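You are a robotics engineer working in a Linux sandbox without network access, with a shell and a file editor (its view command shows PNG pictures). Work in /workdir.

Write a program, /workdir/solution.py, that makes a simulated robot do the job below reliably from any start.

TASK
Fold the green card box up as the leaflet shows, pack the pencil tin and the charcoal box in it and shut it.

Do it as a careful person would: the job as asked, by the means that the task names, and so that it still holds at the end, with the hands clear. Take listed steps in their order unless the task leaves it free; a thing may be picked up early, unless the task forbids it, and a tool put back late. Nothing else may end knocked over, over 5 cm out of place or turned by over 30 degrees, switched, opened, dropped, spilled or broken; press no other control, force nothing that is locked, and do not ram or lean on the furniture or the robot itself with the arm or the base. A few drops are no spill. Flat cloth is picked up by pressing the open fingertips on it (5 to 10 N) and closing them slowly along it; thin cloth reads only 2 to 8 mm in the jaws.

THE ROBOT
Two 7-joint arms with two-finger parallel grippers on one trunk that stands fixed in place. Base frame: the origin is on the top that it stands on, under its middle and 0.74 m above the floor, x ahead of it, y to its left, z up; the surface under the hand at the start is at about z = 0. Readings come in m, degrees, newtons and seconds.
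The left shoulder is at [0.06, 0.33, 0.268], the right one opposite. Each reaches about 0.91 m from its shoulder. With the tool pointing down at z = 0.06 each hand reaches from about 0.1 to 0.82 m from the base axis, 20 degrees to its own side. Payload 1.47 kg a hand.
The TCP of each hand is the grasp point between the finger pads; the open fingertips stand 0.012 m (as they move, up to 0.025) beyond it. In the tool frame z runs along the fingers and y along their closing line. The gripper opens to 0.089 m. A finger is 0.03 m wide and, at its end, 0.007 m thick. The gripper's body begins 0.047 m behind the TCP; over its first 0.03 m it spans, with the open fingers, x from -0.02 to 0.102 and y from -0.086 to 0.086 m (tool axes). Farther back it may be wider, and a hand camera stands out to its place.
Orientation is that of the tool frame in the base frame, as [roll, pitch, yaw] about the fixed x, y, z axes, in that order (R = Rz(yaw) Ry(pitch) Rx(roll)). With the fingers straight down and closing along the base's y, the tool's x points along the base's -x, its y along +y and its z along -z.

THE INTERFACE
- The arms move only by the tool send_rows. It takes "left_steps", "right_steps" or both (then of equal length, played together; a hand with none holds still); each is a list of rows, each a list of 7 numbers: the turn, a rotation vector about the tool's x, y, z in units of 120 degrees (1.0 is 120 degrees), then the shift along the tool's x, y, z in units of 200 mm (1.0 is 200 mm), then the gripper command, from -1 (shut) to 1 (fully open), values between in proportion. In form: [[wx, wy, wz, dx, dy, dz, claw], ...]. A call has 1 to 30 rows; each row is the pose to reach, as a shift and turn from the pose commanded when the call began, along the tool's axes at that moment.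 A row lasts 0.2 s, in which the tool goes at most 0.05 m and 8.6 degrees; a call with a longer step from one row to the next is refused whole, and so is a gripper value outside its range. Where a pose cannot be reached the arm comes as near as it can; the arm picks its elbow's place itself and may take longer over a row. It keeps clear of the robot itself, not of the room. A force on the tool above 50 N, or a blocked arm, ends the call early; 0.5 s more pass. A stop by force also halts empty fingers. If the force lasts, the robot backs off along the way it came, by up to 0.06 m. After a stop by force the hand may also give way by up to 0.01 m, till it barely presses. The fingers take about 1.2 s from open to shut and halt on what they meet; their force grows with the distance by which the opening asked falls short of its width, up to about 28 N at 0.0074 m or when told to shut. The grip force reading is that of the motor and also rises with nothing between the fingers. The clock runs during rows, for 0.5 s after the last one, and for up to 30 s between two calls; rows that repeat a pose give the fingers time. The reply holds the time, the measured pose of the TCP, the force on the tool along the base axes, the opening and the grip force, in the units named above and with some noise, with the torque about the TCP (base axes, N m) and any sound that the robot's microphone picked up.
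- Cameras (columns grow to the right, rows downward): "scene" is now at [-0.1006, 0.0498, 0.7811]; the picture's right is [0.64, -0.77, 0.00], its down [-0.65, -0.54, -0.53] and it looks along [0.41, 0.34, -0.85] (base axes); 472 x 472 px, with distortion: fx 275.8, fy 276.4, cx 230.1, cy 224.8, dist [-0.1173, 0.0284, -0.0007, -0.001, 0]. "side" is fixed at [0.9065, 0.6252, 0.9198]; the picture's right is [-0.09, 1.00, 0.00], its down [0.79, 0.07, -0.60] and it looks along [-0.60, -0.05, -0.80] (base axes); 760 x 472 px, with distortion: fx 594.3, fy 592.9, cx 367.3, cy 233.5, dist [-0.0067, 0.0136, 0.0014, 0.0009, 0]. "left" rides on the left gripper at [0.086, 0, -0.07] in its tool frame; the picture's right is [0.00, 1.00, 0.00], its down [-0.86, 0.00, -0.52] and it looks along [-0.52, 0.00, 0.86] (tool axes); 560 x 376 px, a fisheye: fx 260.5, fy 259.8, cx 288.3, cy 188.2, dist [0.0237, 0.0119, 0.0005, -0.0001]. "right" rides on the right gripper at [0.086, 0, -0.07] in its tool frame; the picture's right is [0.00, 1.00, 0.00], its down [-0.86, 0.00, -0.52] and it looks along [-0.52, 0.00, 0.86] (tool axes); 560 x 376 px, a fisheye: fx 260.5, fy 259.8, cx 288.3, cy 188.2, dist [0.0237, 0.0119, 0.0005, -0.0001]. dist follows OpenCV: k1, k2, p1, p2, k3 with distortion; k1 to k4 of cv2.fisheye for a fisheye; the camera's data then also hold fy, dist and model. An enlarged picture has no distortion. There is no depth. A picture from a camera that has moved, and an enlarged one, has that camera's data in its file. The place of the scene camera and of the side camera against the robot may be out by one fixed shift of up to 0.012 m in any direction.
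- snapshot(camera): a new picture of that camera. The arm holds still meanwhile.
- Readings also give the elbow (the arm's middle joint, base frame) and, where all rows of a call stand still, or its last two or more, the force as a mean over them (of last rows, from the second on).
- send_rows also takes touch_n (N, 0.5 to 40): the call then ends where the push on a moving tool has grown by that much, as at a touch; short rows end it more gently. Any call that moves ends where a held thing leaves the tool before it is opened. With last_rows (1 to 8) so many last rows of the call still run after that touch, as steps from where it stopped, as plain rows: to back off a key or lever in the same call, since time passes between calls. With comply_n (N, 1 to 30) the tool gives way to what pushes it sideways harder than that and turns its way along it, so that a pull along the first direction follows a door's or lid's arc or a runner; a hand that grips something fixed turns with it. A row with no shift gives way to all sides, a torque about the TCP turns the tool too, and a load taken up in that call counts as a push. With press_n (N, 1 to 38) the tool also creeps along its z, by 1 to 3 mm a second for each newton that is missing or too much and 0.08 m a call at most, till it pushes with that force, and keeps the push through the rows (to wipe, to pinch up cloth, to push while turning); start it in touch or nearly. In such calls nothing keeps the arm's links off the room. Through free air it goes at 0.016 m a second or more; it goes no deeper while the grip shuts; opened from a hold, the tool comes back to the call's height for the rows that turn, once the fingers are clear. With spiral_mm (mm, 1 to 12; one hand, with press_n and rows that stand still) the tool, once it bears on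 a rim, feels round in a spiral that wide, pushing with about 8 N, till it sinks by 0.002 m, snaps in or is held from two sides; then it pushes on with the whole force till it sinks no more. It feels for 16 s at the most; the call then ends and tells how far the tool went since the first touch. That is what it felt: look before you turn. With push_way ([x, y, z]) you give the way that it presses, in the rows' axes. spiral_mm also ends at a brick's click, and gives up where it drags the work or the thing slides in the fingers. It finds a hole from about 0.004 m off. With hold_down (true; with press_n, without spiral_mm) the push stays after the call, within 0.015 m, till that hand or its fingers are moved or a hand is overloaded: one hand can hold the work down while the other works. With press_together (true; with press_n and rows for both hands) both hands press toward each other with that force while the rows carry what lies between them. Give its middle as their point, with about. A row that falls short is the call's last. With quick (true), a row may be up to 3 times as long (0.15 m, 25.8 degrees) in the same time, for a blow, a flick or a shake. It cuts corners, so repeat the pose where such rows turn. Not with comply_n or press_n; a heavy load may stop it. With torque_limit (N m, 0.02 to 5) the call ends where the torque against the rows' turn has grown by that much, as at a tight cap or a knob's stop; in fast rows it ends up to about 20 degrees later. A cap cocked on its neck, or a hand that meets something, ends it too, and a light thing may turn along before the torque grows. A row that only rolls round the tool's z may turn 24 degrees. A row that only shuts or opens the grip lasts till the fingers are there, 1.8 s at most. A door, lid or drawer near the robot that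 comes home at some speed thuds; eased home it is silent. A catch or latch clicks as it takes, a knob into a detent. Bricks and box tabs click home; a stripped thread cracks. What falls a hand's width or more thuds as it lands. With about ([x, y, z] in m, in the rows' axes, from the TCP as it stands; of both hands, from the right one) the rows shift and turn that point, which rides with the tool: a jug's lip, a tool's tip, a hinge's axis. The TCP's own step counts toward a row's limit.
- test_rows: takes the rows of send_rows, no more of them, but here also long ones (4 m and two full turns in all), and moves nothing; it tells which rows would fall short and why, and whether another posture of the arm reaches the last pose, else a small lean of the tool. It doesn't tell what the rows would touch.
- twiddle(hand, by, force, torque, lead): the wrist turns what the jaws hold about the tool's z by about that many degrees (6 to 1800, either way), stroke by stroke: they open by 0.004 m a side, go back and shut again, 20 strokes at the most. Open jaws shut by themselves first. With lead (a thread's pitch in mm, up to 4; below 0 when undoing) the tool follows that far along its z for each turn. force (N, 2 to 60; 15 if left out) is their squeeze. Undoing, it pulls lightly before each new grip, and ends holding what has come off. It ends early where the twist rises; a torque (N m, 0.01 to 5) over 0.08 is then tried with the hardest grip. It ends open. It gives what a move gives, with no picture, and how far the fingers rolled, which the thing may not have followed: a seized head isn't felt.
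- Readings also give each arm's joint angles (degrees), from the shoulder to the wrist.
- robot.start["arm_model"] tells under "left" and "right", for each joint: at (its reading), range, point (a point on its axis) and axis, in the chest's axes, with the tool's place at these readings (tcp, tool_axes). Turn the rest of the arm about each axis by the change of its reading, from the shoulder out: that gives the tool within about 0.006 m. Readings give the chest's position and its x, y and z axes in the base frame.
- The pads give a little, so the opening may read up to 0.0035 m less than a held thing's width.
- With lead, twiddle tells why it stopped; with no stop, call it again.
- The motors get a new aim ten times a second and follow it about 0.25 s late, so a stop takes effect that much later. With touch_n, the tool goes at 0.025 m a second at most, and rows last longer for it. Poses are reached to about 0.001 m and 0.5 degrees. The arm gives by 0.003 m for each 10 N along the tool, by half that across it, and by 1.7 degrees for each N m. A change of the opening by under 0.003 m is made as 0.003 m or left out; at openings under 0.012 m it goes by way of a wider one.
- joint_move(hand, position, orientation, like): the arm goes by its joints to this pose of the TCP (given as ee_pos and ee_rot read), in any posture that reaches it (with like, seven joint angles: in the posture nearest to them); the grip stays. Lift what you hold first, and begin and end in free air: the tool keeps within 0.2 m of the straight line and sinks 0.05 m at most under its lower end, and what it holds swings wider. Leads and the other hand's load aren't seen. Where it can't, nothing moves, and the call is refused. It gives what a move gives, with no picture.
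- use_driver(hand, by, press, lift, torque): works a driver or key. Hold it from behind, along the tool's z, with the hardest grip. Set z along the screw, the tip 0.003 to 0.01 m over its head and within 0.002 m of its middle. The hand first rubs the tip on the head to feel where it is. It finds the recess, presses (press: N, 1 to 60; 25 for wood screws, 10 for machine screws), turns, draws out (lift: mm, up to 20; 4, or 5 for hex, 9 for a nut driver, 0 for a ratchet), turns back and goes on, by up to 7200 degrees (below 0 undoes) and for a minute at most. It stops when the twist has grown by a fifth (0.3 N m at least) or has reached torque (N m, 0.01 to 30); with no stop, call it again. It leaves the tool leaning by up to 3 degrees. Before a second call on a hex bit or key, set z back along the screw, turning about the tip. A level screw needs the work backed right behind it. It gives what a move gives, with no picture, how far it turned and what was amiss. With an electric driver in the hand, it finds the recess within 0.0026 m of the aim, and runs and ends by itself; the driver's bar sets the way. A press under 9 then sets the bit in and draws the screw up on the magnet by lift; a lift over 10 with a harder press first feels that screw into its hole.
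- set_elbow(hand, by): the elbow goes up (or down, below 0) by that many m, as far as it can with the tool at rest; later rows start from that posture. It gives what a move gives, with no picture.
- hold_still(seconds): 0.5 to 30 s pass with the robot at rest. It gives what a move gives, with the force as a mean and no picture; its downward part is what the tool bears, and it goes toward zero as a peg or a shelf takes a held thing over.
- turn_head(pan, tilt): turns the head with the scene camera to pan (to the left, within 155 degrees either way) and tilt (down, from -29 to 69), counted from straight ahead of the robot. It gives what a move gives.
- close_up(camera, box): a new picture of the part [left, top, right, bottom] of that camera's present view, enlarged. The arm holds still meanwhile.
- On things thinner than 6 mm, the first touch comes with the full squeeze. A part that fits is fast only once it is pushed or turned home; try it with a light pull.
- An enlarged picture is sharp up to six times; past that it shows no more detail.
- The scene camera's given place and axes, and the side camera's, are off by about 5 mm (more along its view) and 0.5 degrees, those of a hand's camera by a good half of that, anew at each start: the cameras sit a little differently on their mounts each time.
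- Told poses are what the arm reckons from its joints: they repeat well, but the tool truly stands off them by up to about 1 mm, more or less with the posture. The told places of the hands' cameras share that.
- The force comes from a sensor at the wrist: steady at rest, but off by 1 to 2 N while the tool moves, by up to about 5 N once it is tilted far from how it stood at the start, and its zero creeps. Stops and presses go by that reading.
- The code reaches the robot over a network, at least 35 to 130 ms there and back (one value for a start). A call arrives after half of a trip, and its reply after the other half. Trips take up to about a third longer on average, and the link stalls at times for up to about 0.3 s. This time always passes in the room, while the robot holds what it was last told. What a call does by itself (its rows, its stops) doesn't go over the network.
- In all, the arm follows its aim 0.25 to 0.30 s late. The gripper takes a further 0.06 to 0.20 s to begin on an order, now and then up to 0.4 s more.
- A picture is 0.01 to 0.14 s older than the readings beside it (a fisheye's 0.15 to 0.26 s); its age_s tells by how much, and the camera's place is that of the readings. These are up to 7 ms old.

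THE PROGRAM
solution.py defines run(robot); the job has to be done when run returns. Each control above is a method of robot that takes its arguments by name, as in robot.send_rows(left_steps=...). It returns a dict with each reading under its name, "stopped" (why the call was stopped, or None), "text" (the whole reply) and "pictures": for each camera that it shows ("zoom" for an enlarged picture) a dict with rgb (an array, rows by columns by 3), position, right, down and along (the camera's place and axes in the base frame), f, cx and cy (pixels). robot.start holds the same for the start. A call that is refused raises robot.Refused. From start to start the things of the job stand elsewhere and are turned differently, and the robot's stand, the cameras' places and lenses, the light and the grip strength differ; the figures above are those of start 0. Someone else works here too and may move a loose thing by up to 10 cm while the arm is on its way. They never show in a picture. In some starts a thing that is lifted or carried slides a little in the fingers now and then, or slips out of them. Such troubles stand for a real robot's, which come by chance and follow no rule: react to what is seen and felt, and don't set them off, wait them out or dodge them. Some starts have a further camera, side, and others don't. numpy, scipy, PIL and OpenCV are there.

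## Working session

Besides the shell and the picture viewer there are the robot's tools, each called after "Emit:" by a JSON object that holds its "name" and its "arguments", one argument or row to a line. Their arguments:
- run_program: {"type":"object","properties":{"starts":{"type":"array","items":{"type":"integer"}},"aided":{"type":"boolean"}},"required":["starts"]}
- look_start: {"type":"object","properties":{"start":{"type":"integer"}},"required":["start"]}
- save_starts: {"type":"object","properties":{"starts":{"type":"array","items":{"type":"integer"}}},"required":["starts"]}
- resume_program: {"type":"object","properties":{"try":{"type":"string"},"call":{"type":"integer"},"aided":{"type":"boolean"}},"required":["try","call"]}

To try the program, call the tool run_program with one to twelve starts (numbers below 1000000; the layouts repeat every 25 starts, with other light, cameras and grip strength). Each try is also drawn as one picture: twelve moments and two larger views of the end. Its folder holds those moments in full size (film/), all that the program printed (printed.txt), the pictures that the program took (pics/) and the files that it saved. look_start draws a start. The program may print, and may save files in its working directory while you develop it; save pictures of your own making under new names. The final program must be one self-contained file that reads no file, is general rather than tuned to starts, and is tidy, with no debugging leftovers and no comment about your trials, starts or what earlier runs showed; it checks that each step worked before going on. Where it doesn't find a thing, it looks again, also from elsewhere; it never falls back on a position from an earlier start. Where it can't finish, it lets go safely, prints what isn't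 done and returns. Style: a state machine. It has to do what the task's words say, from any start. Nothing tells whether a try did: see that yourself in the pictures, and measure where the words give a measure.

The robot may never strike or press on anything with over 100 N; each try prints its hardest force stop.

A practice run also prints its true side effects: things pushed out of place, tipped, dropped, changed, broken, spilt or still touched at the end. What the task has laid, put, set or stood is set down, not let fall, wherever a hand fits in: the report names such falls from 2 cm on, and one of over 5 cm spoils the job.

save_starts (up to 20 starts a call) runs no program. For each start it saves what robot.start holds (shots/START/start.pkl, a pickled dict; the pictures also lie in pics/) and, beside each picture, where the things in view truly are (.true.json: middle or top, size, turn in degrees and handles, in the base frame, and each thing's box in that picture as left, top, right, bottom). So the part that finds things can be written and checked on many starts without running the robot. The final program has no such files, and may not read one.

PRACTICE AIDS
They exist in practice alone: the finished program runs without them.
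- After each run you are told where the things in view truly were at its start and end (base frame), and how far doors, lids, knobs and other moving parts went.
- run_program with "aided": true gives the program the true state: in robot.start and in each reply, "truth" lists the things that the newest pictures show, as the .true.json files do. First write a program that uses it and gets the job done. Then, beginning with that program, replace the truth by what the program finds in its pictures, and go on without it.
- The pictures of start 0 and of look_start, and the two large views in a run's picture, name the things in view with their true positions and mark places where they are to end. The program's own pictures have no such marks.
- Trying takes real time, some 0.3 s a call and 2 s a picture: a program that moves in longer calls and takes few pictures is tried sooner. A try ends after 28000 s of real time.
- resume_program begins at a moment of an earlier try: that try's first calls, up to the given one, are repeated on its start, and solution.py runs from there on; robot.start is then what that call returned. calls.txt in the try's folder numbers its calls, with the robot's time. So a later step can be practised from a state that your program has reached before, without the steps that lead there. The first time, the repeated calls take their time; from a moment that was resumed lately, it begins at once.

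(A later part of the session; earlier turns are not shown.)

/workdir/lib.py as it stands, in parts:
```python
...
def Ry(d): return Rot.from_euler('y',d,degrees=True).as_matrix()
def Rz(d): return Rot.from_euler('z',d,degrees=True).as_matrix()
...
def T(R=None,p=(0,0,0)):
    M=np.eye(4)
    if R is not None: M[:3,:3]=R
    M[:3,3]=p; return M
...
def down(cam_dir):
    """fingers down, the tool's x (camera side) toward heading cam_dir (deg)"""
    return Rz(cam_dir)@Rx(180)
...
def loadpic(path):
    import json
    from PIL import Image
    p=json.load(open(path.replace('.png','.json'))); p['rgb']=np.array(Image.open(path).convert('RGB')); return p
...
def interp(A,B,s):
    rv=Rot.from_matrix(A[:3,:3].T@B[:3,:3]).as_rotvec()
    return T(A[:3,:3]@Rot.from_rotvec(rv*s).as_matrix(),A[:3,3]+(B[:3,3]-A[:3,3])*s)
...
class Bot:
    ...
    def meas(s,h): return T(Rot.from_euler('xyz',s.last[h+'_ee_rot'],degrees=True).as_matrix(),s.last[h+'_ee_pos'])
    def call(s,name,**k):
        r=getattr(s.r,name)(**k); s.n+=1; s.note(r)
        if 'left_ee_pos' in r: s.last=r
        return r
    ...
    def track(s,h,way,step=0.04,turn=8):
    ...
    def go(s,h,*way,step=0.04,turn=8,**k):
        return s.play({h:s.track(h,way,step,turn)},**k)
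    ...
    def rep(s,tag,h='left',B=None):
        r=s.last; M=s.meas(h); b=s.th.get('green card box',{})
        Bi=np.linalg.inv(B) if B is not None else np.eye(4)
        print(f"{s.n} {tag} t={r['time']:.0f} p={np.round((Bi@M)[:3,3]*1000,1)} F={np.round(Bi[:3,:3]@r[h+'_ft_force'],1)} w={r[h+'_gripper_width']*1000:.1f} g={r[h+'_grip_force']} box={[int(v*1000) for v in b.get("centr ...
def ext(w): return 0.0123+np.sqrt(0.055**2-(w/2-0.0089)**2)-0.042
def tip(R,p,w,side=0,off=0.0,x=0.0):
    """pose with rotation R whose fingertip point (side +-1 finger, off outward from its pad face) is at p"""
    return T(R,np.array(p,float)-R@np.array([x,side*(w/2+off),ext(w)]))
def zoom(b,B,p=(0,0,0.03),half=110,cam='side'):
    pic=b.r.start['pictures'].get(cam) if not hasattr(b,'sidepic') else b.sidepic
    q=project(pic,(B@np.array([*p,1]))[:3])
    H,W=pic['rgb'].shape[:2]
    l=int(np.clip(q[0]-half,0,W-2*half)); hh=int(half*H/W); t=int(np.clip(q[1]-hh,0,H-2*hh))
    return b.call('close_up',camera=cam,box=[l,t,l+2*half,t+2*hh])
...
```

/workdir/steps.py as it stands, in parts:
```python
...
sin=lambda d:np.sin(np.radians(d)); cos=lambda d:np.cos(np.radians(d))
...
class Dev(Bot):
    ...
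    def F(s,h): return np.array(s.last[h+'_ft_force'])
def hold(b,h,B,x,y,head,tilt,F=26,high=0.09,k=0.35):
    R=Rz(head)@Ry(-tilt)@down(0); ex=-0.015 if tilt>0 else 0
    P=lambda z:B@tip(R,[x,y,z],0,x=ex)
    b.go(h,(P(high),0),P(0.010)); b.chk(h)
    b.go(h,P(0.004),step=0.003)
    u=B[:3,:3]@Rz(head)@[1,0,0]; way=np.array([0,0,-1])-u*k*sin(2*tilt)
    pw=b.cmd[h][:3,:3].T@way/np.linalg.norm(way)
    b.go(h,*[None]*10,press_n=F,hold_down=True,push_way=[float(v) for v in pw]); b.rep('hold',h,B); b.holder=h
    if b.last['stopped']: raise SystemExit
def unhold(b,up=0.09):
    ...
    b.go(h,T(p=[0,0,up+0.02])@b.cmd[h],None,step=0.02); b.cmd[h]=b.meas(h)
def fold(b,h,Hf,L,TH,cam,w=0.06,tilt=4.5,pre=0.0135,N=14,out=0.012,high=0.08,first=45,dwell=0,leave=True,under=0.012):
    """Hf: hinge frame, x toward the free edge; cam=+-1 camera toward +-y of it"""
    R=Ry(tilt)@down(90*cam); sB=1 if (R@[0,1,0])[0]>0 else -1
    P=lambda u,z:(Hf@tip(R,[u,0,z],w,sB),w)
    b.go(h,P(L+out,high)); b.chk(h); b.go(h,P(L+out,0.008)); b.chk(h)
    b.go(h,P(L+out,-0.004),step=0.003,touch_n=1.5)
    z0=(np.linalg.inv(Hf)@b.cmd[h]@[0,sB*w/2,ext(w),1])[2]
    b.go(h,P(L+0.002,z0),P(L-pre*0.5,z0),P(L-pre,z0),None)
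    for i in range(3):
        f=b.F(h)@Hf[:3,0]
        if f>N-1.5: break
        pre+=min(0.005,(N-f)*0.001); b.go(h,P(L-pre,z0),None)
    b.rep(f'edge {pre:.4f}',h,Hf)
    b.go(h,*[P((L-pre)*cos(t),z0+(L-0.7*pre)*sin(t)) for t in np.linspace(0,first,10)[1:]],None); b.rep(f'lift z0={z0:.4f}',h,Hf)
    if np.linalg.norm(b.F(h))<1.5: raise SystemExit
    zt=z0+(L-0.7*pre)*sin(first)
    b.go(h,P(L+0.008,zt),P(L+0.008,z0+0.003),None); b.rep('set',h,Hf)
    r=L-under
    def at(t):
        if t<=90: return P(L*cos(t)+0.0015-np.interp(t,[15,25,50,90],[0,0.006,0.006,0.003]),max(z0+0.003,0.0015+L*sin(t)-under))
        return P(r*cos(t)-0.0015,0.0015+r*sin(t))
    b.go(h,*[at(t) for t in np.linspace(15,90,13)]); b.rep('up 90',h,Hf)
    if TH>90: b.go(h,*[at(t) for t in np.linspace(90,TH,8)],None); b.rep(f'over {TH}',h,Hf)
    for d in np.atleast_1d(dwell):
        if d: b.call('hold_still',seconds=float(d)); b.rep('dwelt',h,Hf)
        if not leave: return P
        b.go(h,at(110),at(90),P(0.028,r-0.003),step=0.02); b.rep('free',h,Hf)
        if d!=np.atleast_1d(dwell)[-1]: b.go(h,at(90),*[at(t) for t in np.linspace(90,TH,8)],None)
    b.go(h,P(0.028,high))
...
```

Emit:
{"name": "resume_program", "arguments": {
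  "try": "028_start10",
  "call": 4,
  "aided": true
}}

```text
start 10: the program ran to its end; ended at 164 s after 38 calls; force stops 0; side effects: kit box is still touched; kit box left front ear is still touched; picture: runs/032_start10/film.png
truly, at the start (base frame, m): green card box middle [0.368, 0.472, 0.002], turned 168.0 degrees; pencil tin middle [0.614, 0.692, 0.009], turned -17.0 degrees; green card box inside top [0.368, 0.47, 0.003], turned 168.0 degrees; charcoal box middle [0.121, 0.204, 0.009], turned -1.0 degrees; green card box lid flap middle [0.303, 0.175, 0.002], turned to 0.0 degrees (shut 90.0, open 0.0); green card box left lid wing middle [0.422, 0.244, 0.002], turned to 0.0 degrees (shut 90.0, open 0.0); green card box front wall middle [0.391, 0.575, 0.002], turned to -0.0 degrees (shut 90.0, open 0.0); green card box wall top middle [0.397, 0.603, 0.002], turned to -0.0 degrees (shut 90.0, open 0.0); green card box right front ear middle [0.282, 0.6, 0.002], turned to -0.0 degrees (shut 90.0, open 0.0); green card box right side middle [0.259, 0.495, 0.002], turned to 0.0 degrees (shut 90.0, open 0.0); green card box inner wall middle [0.402, 0.629, 0.002], turned to 0.0 degrees (shut 90.0, open 0.0); green card box left front ear middle [0.499, 0.553, 0.002], turned to -0.0 degrees (shut 90.0, open 0.0); green card box left side middle [0.477, 0.448, 0.002], turned to 0.0 degrees (shut 90.0, open 0.0); green card box lid middle [0.324, 0.269, 0.002], turned to 0.0 degrees (shut 90.0, open 0.0); green card box back wall middle [0.345, 0.368, 0.002], turned to -0.0 degrees (shut 90.0, open 0.0); green card box leaflet middle [0.694, 0.276, 0.133], turned -121.0 degrees
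truly, at the end (base frame, m): green card box middle [0.371, 0.471, 0.001], turned 168.0 degrees; pencil tin middle [0.614, 0.692, 0.009], turned -17.0 degrees; green card box inside top [0.37, 0.469, 0.003], turned 168.0 degrees; charcoal box middle [0.121, 0.204, 0.009], turned -1.0 degrees; green card box left front ear middle [0.488, 0.556, 0.024], turned to -4.0 degrees (shut 90.0, open 0.0); green card box back wall middle [0.349, 0.367, 0.002], turned to 0.3 degrees (shut 90.0, open 0.0); green card box left side middle [0.464, 0.451, 0.024], turned to 68.6 degrees (shut 90.0, open 0.0); green card box left back ear middle [0.443, 0.348, 0.024], turned to -1.0 degrees (shut 90.0, open 0.0); green card box right back ear middle [0.241, 0.39, 0.007], turned to 0.2 degrees (shut 90.0, open 0.0); green card box right side middle [0.262, 0.493, 0.007], turned to 12.7 degrees (shut 90.0, open 0.0); green card box wall top middle [0.398, 0.602, 0.002], turned to -0.0 degrees (shut 90.0, open 0.0); green card box front wall middle [0.392, 0.575, 0.002], turned to 0.3 degrees (shut 90.0, open 0.0); green card box inner wall middle [0.403, 0.629, 0.002], turned to -0.0 degrees (shut 90.0, open 0.0); green card box lid middle [0.329, 0.268, 0.002], turned to -0.3 degrees (shut 90.0, open 0.0); green card box right lid wing middle [0.229, 0.285, 0.002], turned to -0.0 degrees (shut 90.0, open 0.0); green card box left lid wing middle [0.427, 0.244, 0.002], turned to -0.0 degrees (shut 90.0, open 0.0)
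truly, parts that move: green card box lid flap turns from 90 (shut) to 0 (open) degrees: 0 at the start, 0 to 0 on the way, 0 at the end; green card box left lid wing turns from 90 (shut) to 0 (open) degrees: 0 at the start, 0 to 0 on the way, -0 at the end; green card box front wall turns from 90 (shut) to 0 (open) degrees: -0 at the start, -0 to 0.4 on the way, 0.3 at the end; green card box wall top turns from 90 (shut) to 0 (open) degrees: -0 at the start, -0 to -0 on the way, -0 at the end; green card box right front ear turns from 90 (shut) to 0 (open) degrees: -0 at the start, -0 to -0 on the way, -0 at the end; green card box right side turns from 90 (shut) to 0 (open) degrees: 0 at the start, 0 to 36.1 on the way, 12.7 at the end; green card box inner wall turns from 90 (shut) to 0 (open) degrees: 0 at the start, 0 to 0 on the way, -0 at the end; green card box left front ear turns from 90 (shut) to 0 (open) degrees: -0 at the start, -4 to -0 on the way, -4 at the end
55.3] F=[9.  2.4 2.3] w=61.9 g=4.4 box=[364, 473, 1],169.0,0 | LS=41 
10 set t=26 p=[29.5 -0.2 26.6] F=[-0.2 -0.1 -0.1] w=60.0 g=0.0 box=[364, 473, 1],169.0,0 | LS=16 
11 up 90 t=29 p=[-28.    0.3  64.1] F=[ 3.9 -0.5  1.9] w=60.8 g=1.8 box=[364, 473, 1],169.0,0 | LS=84 
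12 over 140 t=32 p=[-57.1   0.7  51.5] F=[ 1.6 -0.1  4.6] w=60.8 g=1.4 box=[364, 473, 1],169.0,0 | LS=132 
13 dwelt t=37 p=[-57.5   0.7  51.1] F=[1.5 0.3 4.3] w=60.4 g=1.3 box=[364, 473, 1],169.0,0 | LS=133 
14 free t=39 p=[-0.8 -0.2 57.6] F=[ 0.1  0.  -0.2] w=60.0 g=0.1 box=[364, 473, 1],169.0,0 | LS=77 
16 dwelt t=52 p=[-58.3   0.6  50.4] F=[ 2.2 -0.9  4.2] w=60.8 g=1.3 box=[364, 473, 1],169.0,0 | LBE=-1 LFE=-1 LS=135 
17 free t=53 p=[ 0.2 -1.  57.4] F=[-0.4 -0.5  0.1] w=60.0 g=0.1 box=[364, 473, 1],169.0,0 | LBE=-1 LFE=-1 LS=80 
19 dwelt t=86 p=[-58.2   0.4  50.4] F=[2.7 0.1 2.6] w=60.8 g=1.9 box=[364, 473, 1],169.0,0 | LBE=-1 LFE=-1 LS=134 
20 free t=87 p=[-0.8 -0.6 57.2] F=[ 0.1 -0.3  0.3] w=60.0 g=0.1 box=[364, 473, 1],169.0,0 | LBE=-1 LFE=-1 LS=80 
22 dwelt t=120 p=[-58.7   0.4  50.2] F=[ 2.5 -0.3  2.9] w=60.8 g=2.0 box=[364, 474, 1],169.0,0 | LBE=-1 LFE=-1 LS=135 
23 free t=122 p=[-1.2 -0.2 57.3] F=[-0.3 -0.1  0.1] w=60.0 g=0.0 box=[364, 474, 1],169.0,0 | LBE=-1 LFE=-1 LS=80 
24 H t=123 p=[ 3.7 52.5 30.9] F=[ 3.2  0.5 26.5] w=0.0 g=21.7 box=[364, 474, 1],169.0,0 | LBE=-1 LFE=-1 LS=80 
29 edge 0.0135 t=129 p=[11.9  0.1 23.1] F=[14.1 -4.9  3.6] w=62.9 g=8.1 box=[370, 471, 1],169.0,0 | LBE=-1 LFE=-1 LS=80 
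30 lift z0=0.0008 t=132 p=[ 1.1  0.1 51.6] F=[11.9 -2.8  3.6] w=62.3 g=6.4 box=[371, 470, 1],168.0,0 | LBE=-1 LFE=-1 LS=80 RS=36 
31 set t=133 p=[28.7  0.  27.3] F=[-0.   0.2  0.2] w=60.0 g=0.1 box=[371, 470, 1],168.0,0 | LBE=-1 LFE=-1 LS=80 RS=13 
32 up 90 t=136 p=[-29.9   0.1  62.3] F=[-0.3  0.5 -0.1] w=60.0 g=0.1 box=[371, 471, 1],168.0,0 | LBE=-1 LFE=-1 LS=80 RS=13 
33 over 140 t=138 p=[-58.2  -0.5  49. ] F=[0.  0.3 0. ] w=60.0 g=0.0 box=[371, 471, 1],168.0,0 | LBE=-1 LFE=-1 LS=80 RS=13 
34 dwelt t=159 p=[-58.1  -0.5  49. ] F=[-0.   0.1 -0.1] w=60.0 g=0.1 box=[371, 471, 1],168.0,0 | LBE=-1 LFE=-1 LS=80 RS=13 
35 free t=160 p=[ 0.2  0.7 57.5] F=[-0.2  0.1  0.3] w=60.0 g=0.0 box=[371, 471, 1],168.0,0 | LBE=-1 LFE=-1 LS=80 RS=13 
36 H t=162 p=[-5.8 54.8 31.1] F=[-1.9  2.2 26.3] w=0.0 g=22.2 box=[371, 471, 1],168.0,0 | LBE=-1 LFE=-1 LS=80 RS=13 
NOT REACHED left 0.0165 1.2 None [-23.3, 21.4, -5.5, 120.2, 3.9, 37.4, 47.5] [0.4983 0.5703 0.0446] [0.5078 0.574  0.0576] [6.8, 1.7, 16.0]
```

```bash
cd /workdir
python3 - <<'E'
s=open('/workdir/steps.py').read()
a=s.index("def fold("); 
s=s[:a]+'''def track(b,B):
    """B moved along with the holder"""
    d=b.meas(b.holder)[:3,3]-b.held; return T(p=[d[0],d[1],0])@B
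def fold(b,h,B,Hb,L,TH,cam,w=0.06,tilt=4.5,pre=0.011,out=0.012,high=0.08,first=28,dwell=8,leave=True):
    """Hb: hinge frame in the box, x toward the free edge; cam=+-1 camera toward +-y of it"""
    R=Ry(tilt)@down(90*cam); sB=1 if (R@[0,1,0])[0]>0 else -1
    Hf=track(b,B)@Hb
    P=lambda u,z:(Hf@tip(R,[u,0,z],w,sB),w)
    b.go(h,P(L+out,high)); b.chk(h); b.go(h,P(L+out,0.008)); b.chk(h)
    b.go(h,P(L+out,-0.004),step=0.003,touch_n=1.5)
    z0=(np.linalg.inv(Hf)@b.cmd[h]@[0,sB*w/2,ext(w),1])[2]
    r=L-pre
    at=lambda t:P(r*cos(t)-0.0015*sin(t),z0+(r+0.002)*sin(t))
    enter=lambda:[P(L+0.002,z0),P(L-pre*0.5,z0),P(r,z0)]
    b.go(h,*enter(),*[at(t) for t in np.linspace(0,first,8)],None); b.rep(f'lift z0={z0:.4f}',h,Hf)
    b.go(h,P(L+0.008,z0+r*sin(first)),P(L+0.008,z0+0.0005),None); b.rep('set',h,Hf)
    Hf=track(b,B)@Hb
    b.go(h,*enter(),*[at(t) for t in np.linspace(0,45,9)],None); b.rep('up 45',h,Hf)
    if np.linalg.norm(b.F(h))<1.5: raise SystemExit
    Hf=track(b,B)@Hb
    b.go(h,*[at(t) for t in np.linspace(45,TH,int((TH-45)/7)+1)[1:]],None); b.rep(f'over {TH}',h,Hf)
    if dwell: b.call('hold_still',seconds=float(dwell)); b.rep('dwelt',h,Hf)
    if not leave: return P
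    b.go(h,*[at(t) for t in np.arange(TH-15,89,-15)],at(90),P(0.025,r),P(0.025,high),step=0.02); b.rep('free',h,Hf)
def ear(b,h,B,sx,sy,TH,R,r=0.042,z=0.010,high=0.075,dwell=5):
    """shut fingers sweep the ear about its upright hinge"""
    B=track(b,B)
    def P(t,o=0.0015,z=z):
        d=np.array([-sx*sin(t),sy*cos(t),0]); n=np.array([sx*cos(t),sy*sin(t),0]); m=R.T@n
        c=np.array([sx*0.0865,sy*0.0782,z])+r*d+n*o
        return (B@T(R,c-R@[0.015*np.clip(-m[0]*4,-1,1),0.012*np.clip(-m[1]*4,-1,1),ext(0)]),0)
    b.go(h,P(0,0.02,high)); b.chk(h); b.go(h,P(0,0.02)); b.chk(h)
    b.go(h,*[P(t) for t in np.linspace(0,90,8)],None); b.rep(f'ear 90',h,B)
    b.go(h,*[P(t) for t in np.linspace(90,TH,7)[1:]],*[None]*int(1+dwell*5)); b.rep(f'ear {TH}',h,B)
    b.go(h,*[P(t) for t in np.linspace(TH,80,5)[1:]],P(80,z=high)); b.rep('free',h,B)
'''
s=s.replace("b.holder=h\n    if b.last","b.holder=h; b.held=b.meas(h)[:3,3]\n    if b.last")
open('/workdir/steps.py','w').write(s)
E
cat > solution.py <<'E'
import sys; sys.path.insert(0,'/workdir')
from steps import *
def run(robot):
    b=Dev(robot); h='left'; b.sidepic=loadpic('/workdir/shots/10/pics/000_side.png')
    B=b.B()
    hold(b,'right',B,0,0.05,-100,35)
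    B=b.B()
    fold(b,h,B,T(Rz(180),[-0.0865,-0.025,0]),0.0495,140,1); print(track(b,B)[:2,3])
    fold(b,h,B,T(Rz(0),[0.0865,-0.025,0]),0.0495,140,-1); print(track(b,B)[:2,3])
    zoom(b,B,half=160)
    ear(b,h,B,1,-1,150,down(180)); ear(b,h,B,-1,-1,160,down(180))
    zoom(b,B,half=160)
E
```

```text
(no output)
```

Emit:
{"name": "resume_program", "arguments": {
  "try": "028_start10",
  "call": 4,
  "aided": true
}}

```text
start 10: the program ran to its end; ended at 99 s after 36 calls; force stops 0; side effects: kit box is still touched; picture: runs/033_start10/film.png
truly, at the start (base frame, m): green card box middle [0.368, 0.472, 0.002], turned 168.0 degrees; pencil tin middle [0.614, 0.692, 0.009], turned -17.0 degrees; green card box inside top [0.368, 0.47, 0.003], turned 168.0 degrees; charcoal box middle [0.121, 0.204, 0.009], turned -1.0 degrees; green card box lid flap middle [0.303, 0.175, 0.002], turned to 0.0 degrees (shut 90.0, open 0.0); green card box left lid wing middle [0.422, 0.244, 0.002], turned to 0.0 degrees (shut 90.0, open 0.0); green card box front wall middle [0.391, 0.575, 0.002], turned to -0.0 degrees (shut 90.0, open 0.0); green card box wall top middle [0.397, 0.603, 0.002], turned to -0.0 degrees (shut 90.0, open 0.0); green card box right front ear middle [0.282, 0.6, 0.002], turned to -0.0 degrees (shut 90.0, open 0.0); green card box right side middle [0.259, 0.495, 0.002], turned to 0.0 degrees (shut 90.0, open 0.0); green card box inner wall middle [0.402, 0.629, 0.002], turned to 0.0 degrees (shut 90.0, open 0.0); green card box left front ear middle [0.499, 0.553, 0.002], turned to -0.0 degrees (shut 90.0, open 0.0); green card box left side middle [0.477, 0.448, 0.002], turned to 0.0 degrees (shut 90.0,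 open 0.0); green card box lid middle [0.324, 0.269, 0.002], turned to 0.0 degrees (shut 90.0, open 0.0); green card box back wall middle [0.345, 0.368, 0.002], turned to -0.0 degrees (shut 90.0, open 0.0); green card box leaflet middle [0.694, 0.276, 0.133], turned -121.0 degrees
truly, at the end (base frame, m): green card box middle [0.374, 0.47, 0.001], turned 167.0 degrees; pencil tin middle [0.614, 0.692, 0.009], turned -17.0 degrees; green card box inside top [0.374, 0.468, 0.003], turned 167.0 degrees; charcoal box middle [0.121, 0.204, 0.009], turned -1.0 degrees; green card box back wall middle [0.35, 0.366, 0.002], turned to 0.3 degrees (shut 90.0, open 0.0); green card box left front ear middle [0.454, 0.532, 0.032], turned to 88.1 degrees (shut 90.0, open 0.0); green card box right side middle [0.286, 0.49, 0.026], turned to 79.5 degrees (shut 90.0, open 0.0); green card box right back ear middle [0.261, 0.387, 0.025], turned to -0.8 degrees (shut 90.0, open 0.0); green card box left side middle [0.464, 0.449, 0.025], turned to 76.1 degrees (shut 90.0, open 0.0); green card box left back ear middle [0.441, 0.346, 0.025], turned to -1.3 degrees (shut 90.0, open 0.0); green card box front wall middle [0.398, 0.573, 0.002], turned to 0.2 degrees (shut 90.0, open 0.0); green card box wall top middle [0.405, 0.6, 0.002], turned to -0.0 degrees (shut 90.0, open 0.0); green card box inner wall middle [0.411, 0.627, 0.002], turned to -0.0 degrees (shut 90.0, open 0.0); green card box right front ear middle [0.332, 0.562, 0.031], turned to 85.0 degrees (shut 90.0, open 0.0); green card box lid middle [0.328, 0.268, 0.002], turned to -0.3 degrees (shut 90.0, open 0.0); green card box right lid wing middle [0.229, 0.287, 0.002], turned to -0.0 degrees (shut 90.0, open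 0.0)
truly, parts that move: green card box lid flap turns from 90 (shut) to 0 (open) degrees: 0 at the start, 0 to 0 on the way, 0 at the end; green card box left lid wing turns from 90 (shut) to 0 (open) degrees: 0 at the start, 0 to 0 on the way, 0 at the end; green card box front wall turns from 90 (shut) to 0 (open) degrees: -0 at the start, -0 to 0.4 on the way, 0.2 at the end; green card box wall top turns from 90 (shut) to 0 (open) degrees: -0 at the start, -0 to -0 on the way, -0 at the end; green card box right front ear turns from 90 (shut) to 0 (open) degrees: -0 at the start, -5 to 145.7 on the way, 85 at the end; green card box right side turns from 90 (shut) to 0 (open) degrees: 0 at the start, 0 to 137 on the way, 79.5 at the end; green card box inner wall turns from 90 (shut) to 0 (open) degrees: 0 at the start, 0 to 0 on the way, -0 at the end; green card box left front ear turns from 90 (shut) to 0 (open) degrees: -0 at the start, -1.7 to 150.8 on the way, 88.1 at the end
3 hold t=16 p=[ 1.  53.3 31.1] F=[ 1.   2.5 27.5] w=0.0 g=21.7 box=[368, 472, 2],168.0,0 |  
7 lift z0=0.0005 t=23 p=[10.8  0.6 45.2] F=[9.9 1.1 0.3] w=61.9 g=5.5 box=[366, 473, 1],168.0,0 | LS=27 
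8 set t=24 p=[29.3 -0.6 24.4] F=[ 0.  -0.1  0.3] w=60.0 g=0.1 box=[366, 473, 1],169.0,0 | LS=8 
9 up 45 t=27 p=[ 1.8  0.1 54.4] F=[ 6.9 -0.5  1.4] w=61.6 g=3.1 box=[365, 473, 1],169.0,0 | LS=49 
10 over 140 t=31 p=[-57.1   0.7  52.1] F=[ 2.6 -0.4  4.6] w=60.8 g=1.8 box=[365, 473, 1],169.0,0 | LBE=-1 LFE=-1 LS=135 
11 dwelt t=39 p=[-57.4   0.6  51.9] F=[ 2.4 -0.2  4.2] w=60.8 g=2.3 box=[365, 473, 1],169.0,0 | LBE=-2 LFE=-2 LS=135 
12 free t=42 p=[ -3.4  -0.9 103. ] F=[ 0.1 -0.2  0. ] w=60.0 g=0.0 box=[365, 473, 1],169.0,0 | LBE=-1 LFE=-1 LS=80 
[0.3664 0.4729]
17 lift z0=0.0007 t=50 p=[ 8.8 -0.4 41.3] F=[12.2 -4.   0.3] w=62.3 g=6.8 box=[372, 470, 1],168.0,0 | LBE=-1 LFE=-1 LS=80 RS=22 
18 set t=51 p=[29.1 -0.5 24.3] F=[0.1 0.1 0.3] w=60.0 g=0.1 box=[372, 470, 1],168.0,0 | LBE=-1 LFE=-1 LS=80 RS=5 
19 up 45 t=54 p=[ 2.1 -0.3 52.5] F=[12.7 -0.9  6. ] w=62.9 g=7.9 box=[375, 469, 1],167.0,0 | LBE=-1 LFE=-1 LS=80 RS=44 
20 over 140 t=58 p=[-58.    0.1  51.5] F=[3.  0.6 5.9] w=61.2 g=2.6 box=[375, 469, 1],167.0,0 | LBE=-1 LFE=-1 LS=80 RBE=-3 RFE=-3 RS=136 
21 dwelt t=66 p=[-58.2  -0.1  51.3] F=[2.8 0.5 5.2] w=60.8 g=2.5 box=[375, 469, 1],167.0,0 | LBE=-1 LFE=-1 LS=80 RBE=-5 RFE=-5 RS=137 
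22 free t=68 p=[ -3.3   0.1 102.6] F=[-0.1 -0.   0.3] w=60.0 g=0.1 box=[375, 469, 1],167.0,0 | LBE=-1 LFE=-1 LS=80 RBE=-1 RFE=-1 RS=81 
[0.3741 0.4696]
26 ear 90 t=75 p=[ 44.8 -92.3  34.8] F=[ 0.6 -0.9  0.6] w=0.0 g=20.6 box=[375, 469, 1],167.0,0 | LBE=-1 LFE=-1 LS=80 RBE=-1 RFE=92 RS=88 
28 ear 150 t=83 p=[ 48.9 -54.9  34.2] F=[-0.5 -0.3  0.5] w=0.0 g=20.4 box=[375, 469, 1],167.0,0 | LBE=-1 LFE=-1 LS=80 RBE=-1 RFE=146 RS=80 
29 free t=84 p=[ 56.1 -99.   99.4] F=[-0.   0.2  0.3] w=0.0 g=20.5 box=[374, 469, 1],167.0,0 | LBE=-1 LFE=-1 LS=80 RBE=-1 RFE=85 RS=80 
32 ear 90 t=90 p=[-44.4 -91.7  34.3] F=[ 0.3 -0.3  0.9] w=0.0 g=20.0 box=[374, 469, 1],167.0,0 | LBE=-1 LFE=90 LS=88 RBE=-1 RFE=85 RS=80 
34 ear 160 t=97 p=[-55.5 -51.5  33.7] F=[ 1.1 -0.3  0.2] w=0.0 g=20.1 box=[374, 469, 1],167.0,0 | LBE=-1 LFE=151 LS=76 RBE=-1 RFE=85 RS=80 
35 free t=99 p=[-56.  -98.9  99.3] F=[ 0.2 -0.4  0. ] w=0.0 g=20.5 box=[374, 470, 1],167.0,0 | LBE=-1 LFE=88 LS=76 RBE=-1 RFE=85 RS=80
```

```bash
cd /workdir; tail -2 runs/033_start10/calls.txt
cat >> steps.py <<'E'
def front1(b,h,B,x=0.0475,cam=1,w=0.04,pre=0.009,TH=140,dwell=8):
    Hb=T(Rz(-90),[x,-0.0815,0]); L=0.1055; Hf=track(b,B)@Hb
    R0=down(90*cam); sB=1 if (R0@[0,1,0])[0]>0 else -1
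    P=lambda u,z,tilt=6.5:(Hf@tip(Ry(tilt)@R0,[u,0,z],w,sB),w)
    b.go(h,P(L+0.012,0.1)); b.chk(h); b.go(h,P(L+0.012,0.008)); b.chk(h)
    b.go(h,P(L+0.012,-0.004),step=0.003,touch_n=1.5)
    z0=(np.linalg.inv(Hf)@b.cmd[h]@[0,sB*w/2,ext(w),1])[2]; r=L-pre
    at=lambda t:P(r*cos(t)-0.0015*sin(t),z0+(r+0.002)*sin(t))
    enter=lambda:[P(L+0.002,z0),P(L-pre*0.5,z0),P(r,z0)]
    b.go(h,*enter(),*[at(t) for t in np.linspace(0,25,10)],None); b.rep(f'lift z0={z0:.4f}',h,Hf)
    b.go(h,P(L+0.008,z0+r*sin(25)),P(L+0.008,z0+0.0005),None); b.rep('set',h,Hf)
    Hf=track(b,B)@Hb
    b.go(h,*enter(),*[at(t) for t in np.linspace(0,45,12)],None); b.rep('up 45',h,Hf)
    if np.linalg.norm(b.F(h))<1.0: raise SystemExit
    b.go(h,*[at(t) for t in np.linspace(45,90,8)[1:]],None); b.rep('up 90',h,Hf)
    top=lambda t,r=0.042:P(-0.003-r*sin(t)+0.003*cos(t),0.053+r*cos(t),np.interp(t,[0,90],[6.5,25]))
    for a in range(30,TH+21,30):
        a=min(a,TH); b.go(h,*[top(t) for t in np.linspace(a-30,a,4)[1:]],None); b.rep(f'top {a}',h,Hf); b.chk(h,0.012)
    b.call('hold_still',seconds=float(dwell)); b.rep('dwelt',h,Hf); zoom(b,B,half=130)
    b.go(h,*[top(t) for t in np.arange(TH-15,0,-15)],P(0.03,0.1),P(0.08,0.09)); b.rep('free',h,Hf); zoom(b,B,half=130)
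E
cat > solution.py <<'E'
import sys; sys.path.insert(0,'/workdir')
from steps import *
def run(robot):
    b=Dev(robot); h='left'; b.sidepic=loadpic('/workdir/shots/10/pics/000_side.png')
    B=b.B(); b.holder='right'; b.held=b.meas('right')[:3,3]
    front1(b,h,B)
E
```

```text
39 99.0 s send_rows
40 99.0 s close_up
```

Emit:
{"name": "resume_program", "arguments": {
  "try": "033_start10",
  "call": 39,
  "aided": true
}}

```text
start 10: the program ran to its end; ended at 117 s after 7 calls; force stops 0; side effects: kit box is still touched; picture: runs/034_start10/film.png
truly, at the start (base frame, m): green card box middle [0.368, 0.472, 0.002], turned 168.0 degrees; pencil tin middle [0.614, 0.692, 0.009], turned -17.0 degrees; green card box inside top [0.368, 0.47, 0.003], turned 168.0 degrees; charcoal box middle [0.121, 0.204, 0.009], turned -1.0 degrees; green card box lid flap middle [0.303, 0.175, 0.002], turned to 0.0 degrees (shut 90.0, open 0.0); green card box left lid wing middle [0.422, 0.244, 0.002], turned to 0.0 degrees (shut 90.0, open 0.0); green card box front wall middle [0.391, 0.575, 0.002], turned to -0.0 degrees (shut 90.0, open 0.0); green card box wall top middle [0.397, 0.603, 0.002], turned to -0.0 degrees (shut 90.0, open 0.0); green card box right front ear middle [0.282, 0.6, 0.002], turned to -0.0 degrees (shut 90.0, open 0.0); green card box right side middle [0.259, 0.495, 0.002], turned to 0.0 degrees (shut 90.0, open 0.0); green card box inner wall middle [0.402, 0.629, 0.002], turned to 0.0 degrees (shut 90.0, open 0.0); green card box left front ear middle [0.499, 0.553, 0.002], turned to -0.0 degrees (shut 90.0, open 0.0); green card box left side middle [0.477, 0.448, 0.002], turned to 0.0 degrees (shut 90.0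, open 0.0); green card box lid middle [0.324, 0.269, 0.002], turned to 0.0 degrees (shut 90.0, open 0.0); green card box back wall middle [0.345, 0.368, 0.002], turned to -0.0 degrees (shut 90.0, open 0.0); green card box leaflet middle [0.694, 0.276, 0.133], turned -121.0 degrees
truly, at the end (base frame, m): green card box middle [0.374, 0.469, 0.001], turned 167.0 degrees; pencil tin middle [0.614, 0.692, 0.009], turned -17.0 degrees; green card box inside top [0.373, 0.468, 0.003], turned 167.0 degrees; charcoal box middle [0.121, 0.204, 0.009], turned -1.0 degrees; green card box back wall middle [0.35, 0.366, 0.002], turned to 0.4 degrees (shut 90.0, open 0.0); green card box right front ear middle [0.331, 0.562, 0.031], turned to 84.9 degrees (shut 90.0, open 0.0); green card box right side middle [0.285, 0.489, 0.026], turned to 79.5 degrees (shut 90.0, open 0.0); green card box right back ear middle [0.261, 0.386, 0.025], turned to -0.8 degrees (shut 90.0, open 0.0); green card box wall top middle [0.403, 0.6, 0.003], turned to 2.6 degrees (shut 90.0, open 0.0); green card box left side middle [0.464, 0.449, 0.025], turned to 76.1 degrees (shut 90.0, open 0.0); green card box inner wall middle [0.409, 0.627, 0.004], turned to -1.6 degrees (shut 90.0, open 0.0); green card box left back ear middle [0.441, 0.345, 0.025], turned to -1.3 degrees (shut 90.0, open 0.0); green card box front wall middle [0.397, 0.573, 0.002], turned to 1.1 degrees (shut 90.0, open 0.0); green card box left front ear middle [0.453, 0.532, 0.032], turned to 88.0 degrees (shut 90.0, open 0.0); green card box lid middle [0.328, 0.267, 0.002], turned to -0.4 degrees (shut 90.0, open 0.0); green card box right lid wing middle [0.228, 0.286, 0.002], turned to -0.0 degrees (shut 90.0, open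 0.0)
truly, parts that move: green card box lid flap turns from 90 (shut) to 0 (open) degrees: 0 at the start, 0 to 0 on the way, 0 at the end; green card box left lid wing turns from 90 (shut) to 0 (open) degrees: 0 at the start, 0 to 0 on the way, 0 at the end; green card box front wall turns from 90 (shut) to 0 (open) degrees: -0 at the start, -0 to 12.2 on the way, 1.1 at the end; green card box wall top turns from 90 (shut) to 0 (open) degrees: -0 at the start, -0.7 to 13.3 on the way, 2.6 at the end; green card box right front ear turns from 90 (shut) to 0 (open) degrees: -0 at the start, -5 to 145.7 on the way, 84.9 at the end; green card box right side turns from 90 (shut) to 0 (open) degrees: 0 at the start, 0 to 137 on the way, 79.5 at the end; green card box inner wall turns from 90 (shut) to 0 (open) degrees: 0 at the start, -1.6 to 12.3 on the way, -1.6 at the end; green card box left front ear turns from 90 (shut) to 0 (open) degrees: -0 at the start, -1.7 to 150.8 on the way, 88 at the end
5 lift z0=0.0006 t=112 p=[74.6  1.  70.3] F=[7.  2.5 2.1] w=40.5 g=3.9 box=[374, 469, 1],167.0,0 | FW=12 IW=12 LBE=-1 LFE=88 LS=76 RBE=-1 RFE=85 RS=80 WT=13 
6 set t=113 p=[96.1  0.3 27.1] F=[-0.3 -0.2  0.4] w=39.1 g=0.1 box=[374, 469, 1],167.0,0 | FW=1 IW=-1 LBE=-1 LFE=88 LS=76 RBE=-1 RFE=85 RS=80 WT=-1 
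7 up 45 t=117 p=[50.1  0.3 96.2] F=[-0.2  0.1  0.2] w=39.1 g=0.1 box=[374, 469, 1],167.0,0 | FW=1 IW=-2 LBE=-1 LFE=88 LS=76 RBE=-1 RFE=85 RS=80 WT=3
```

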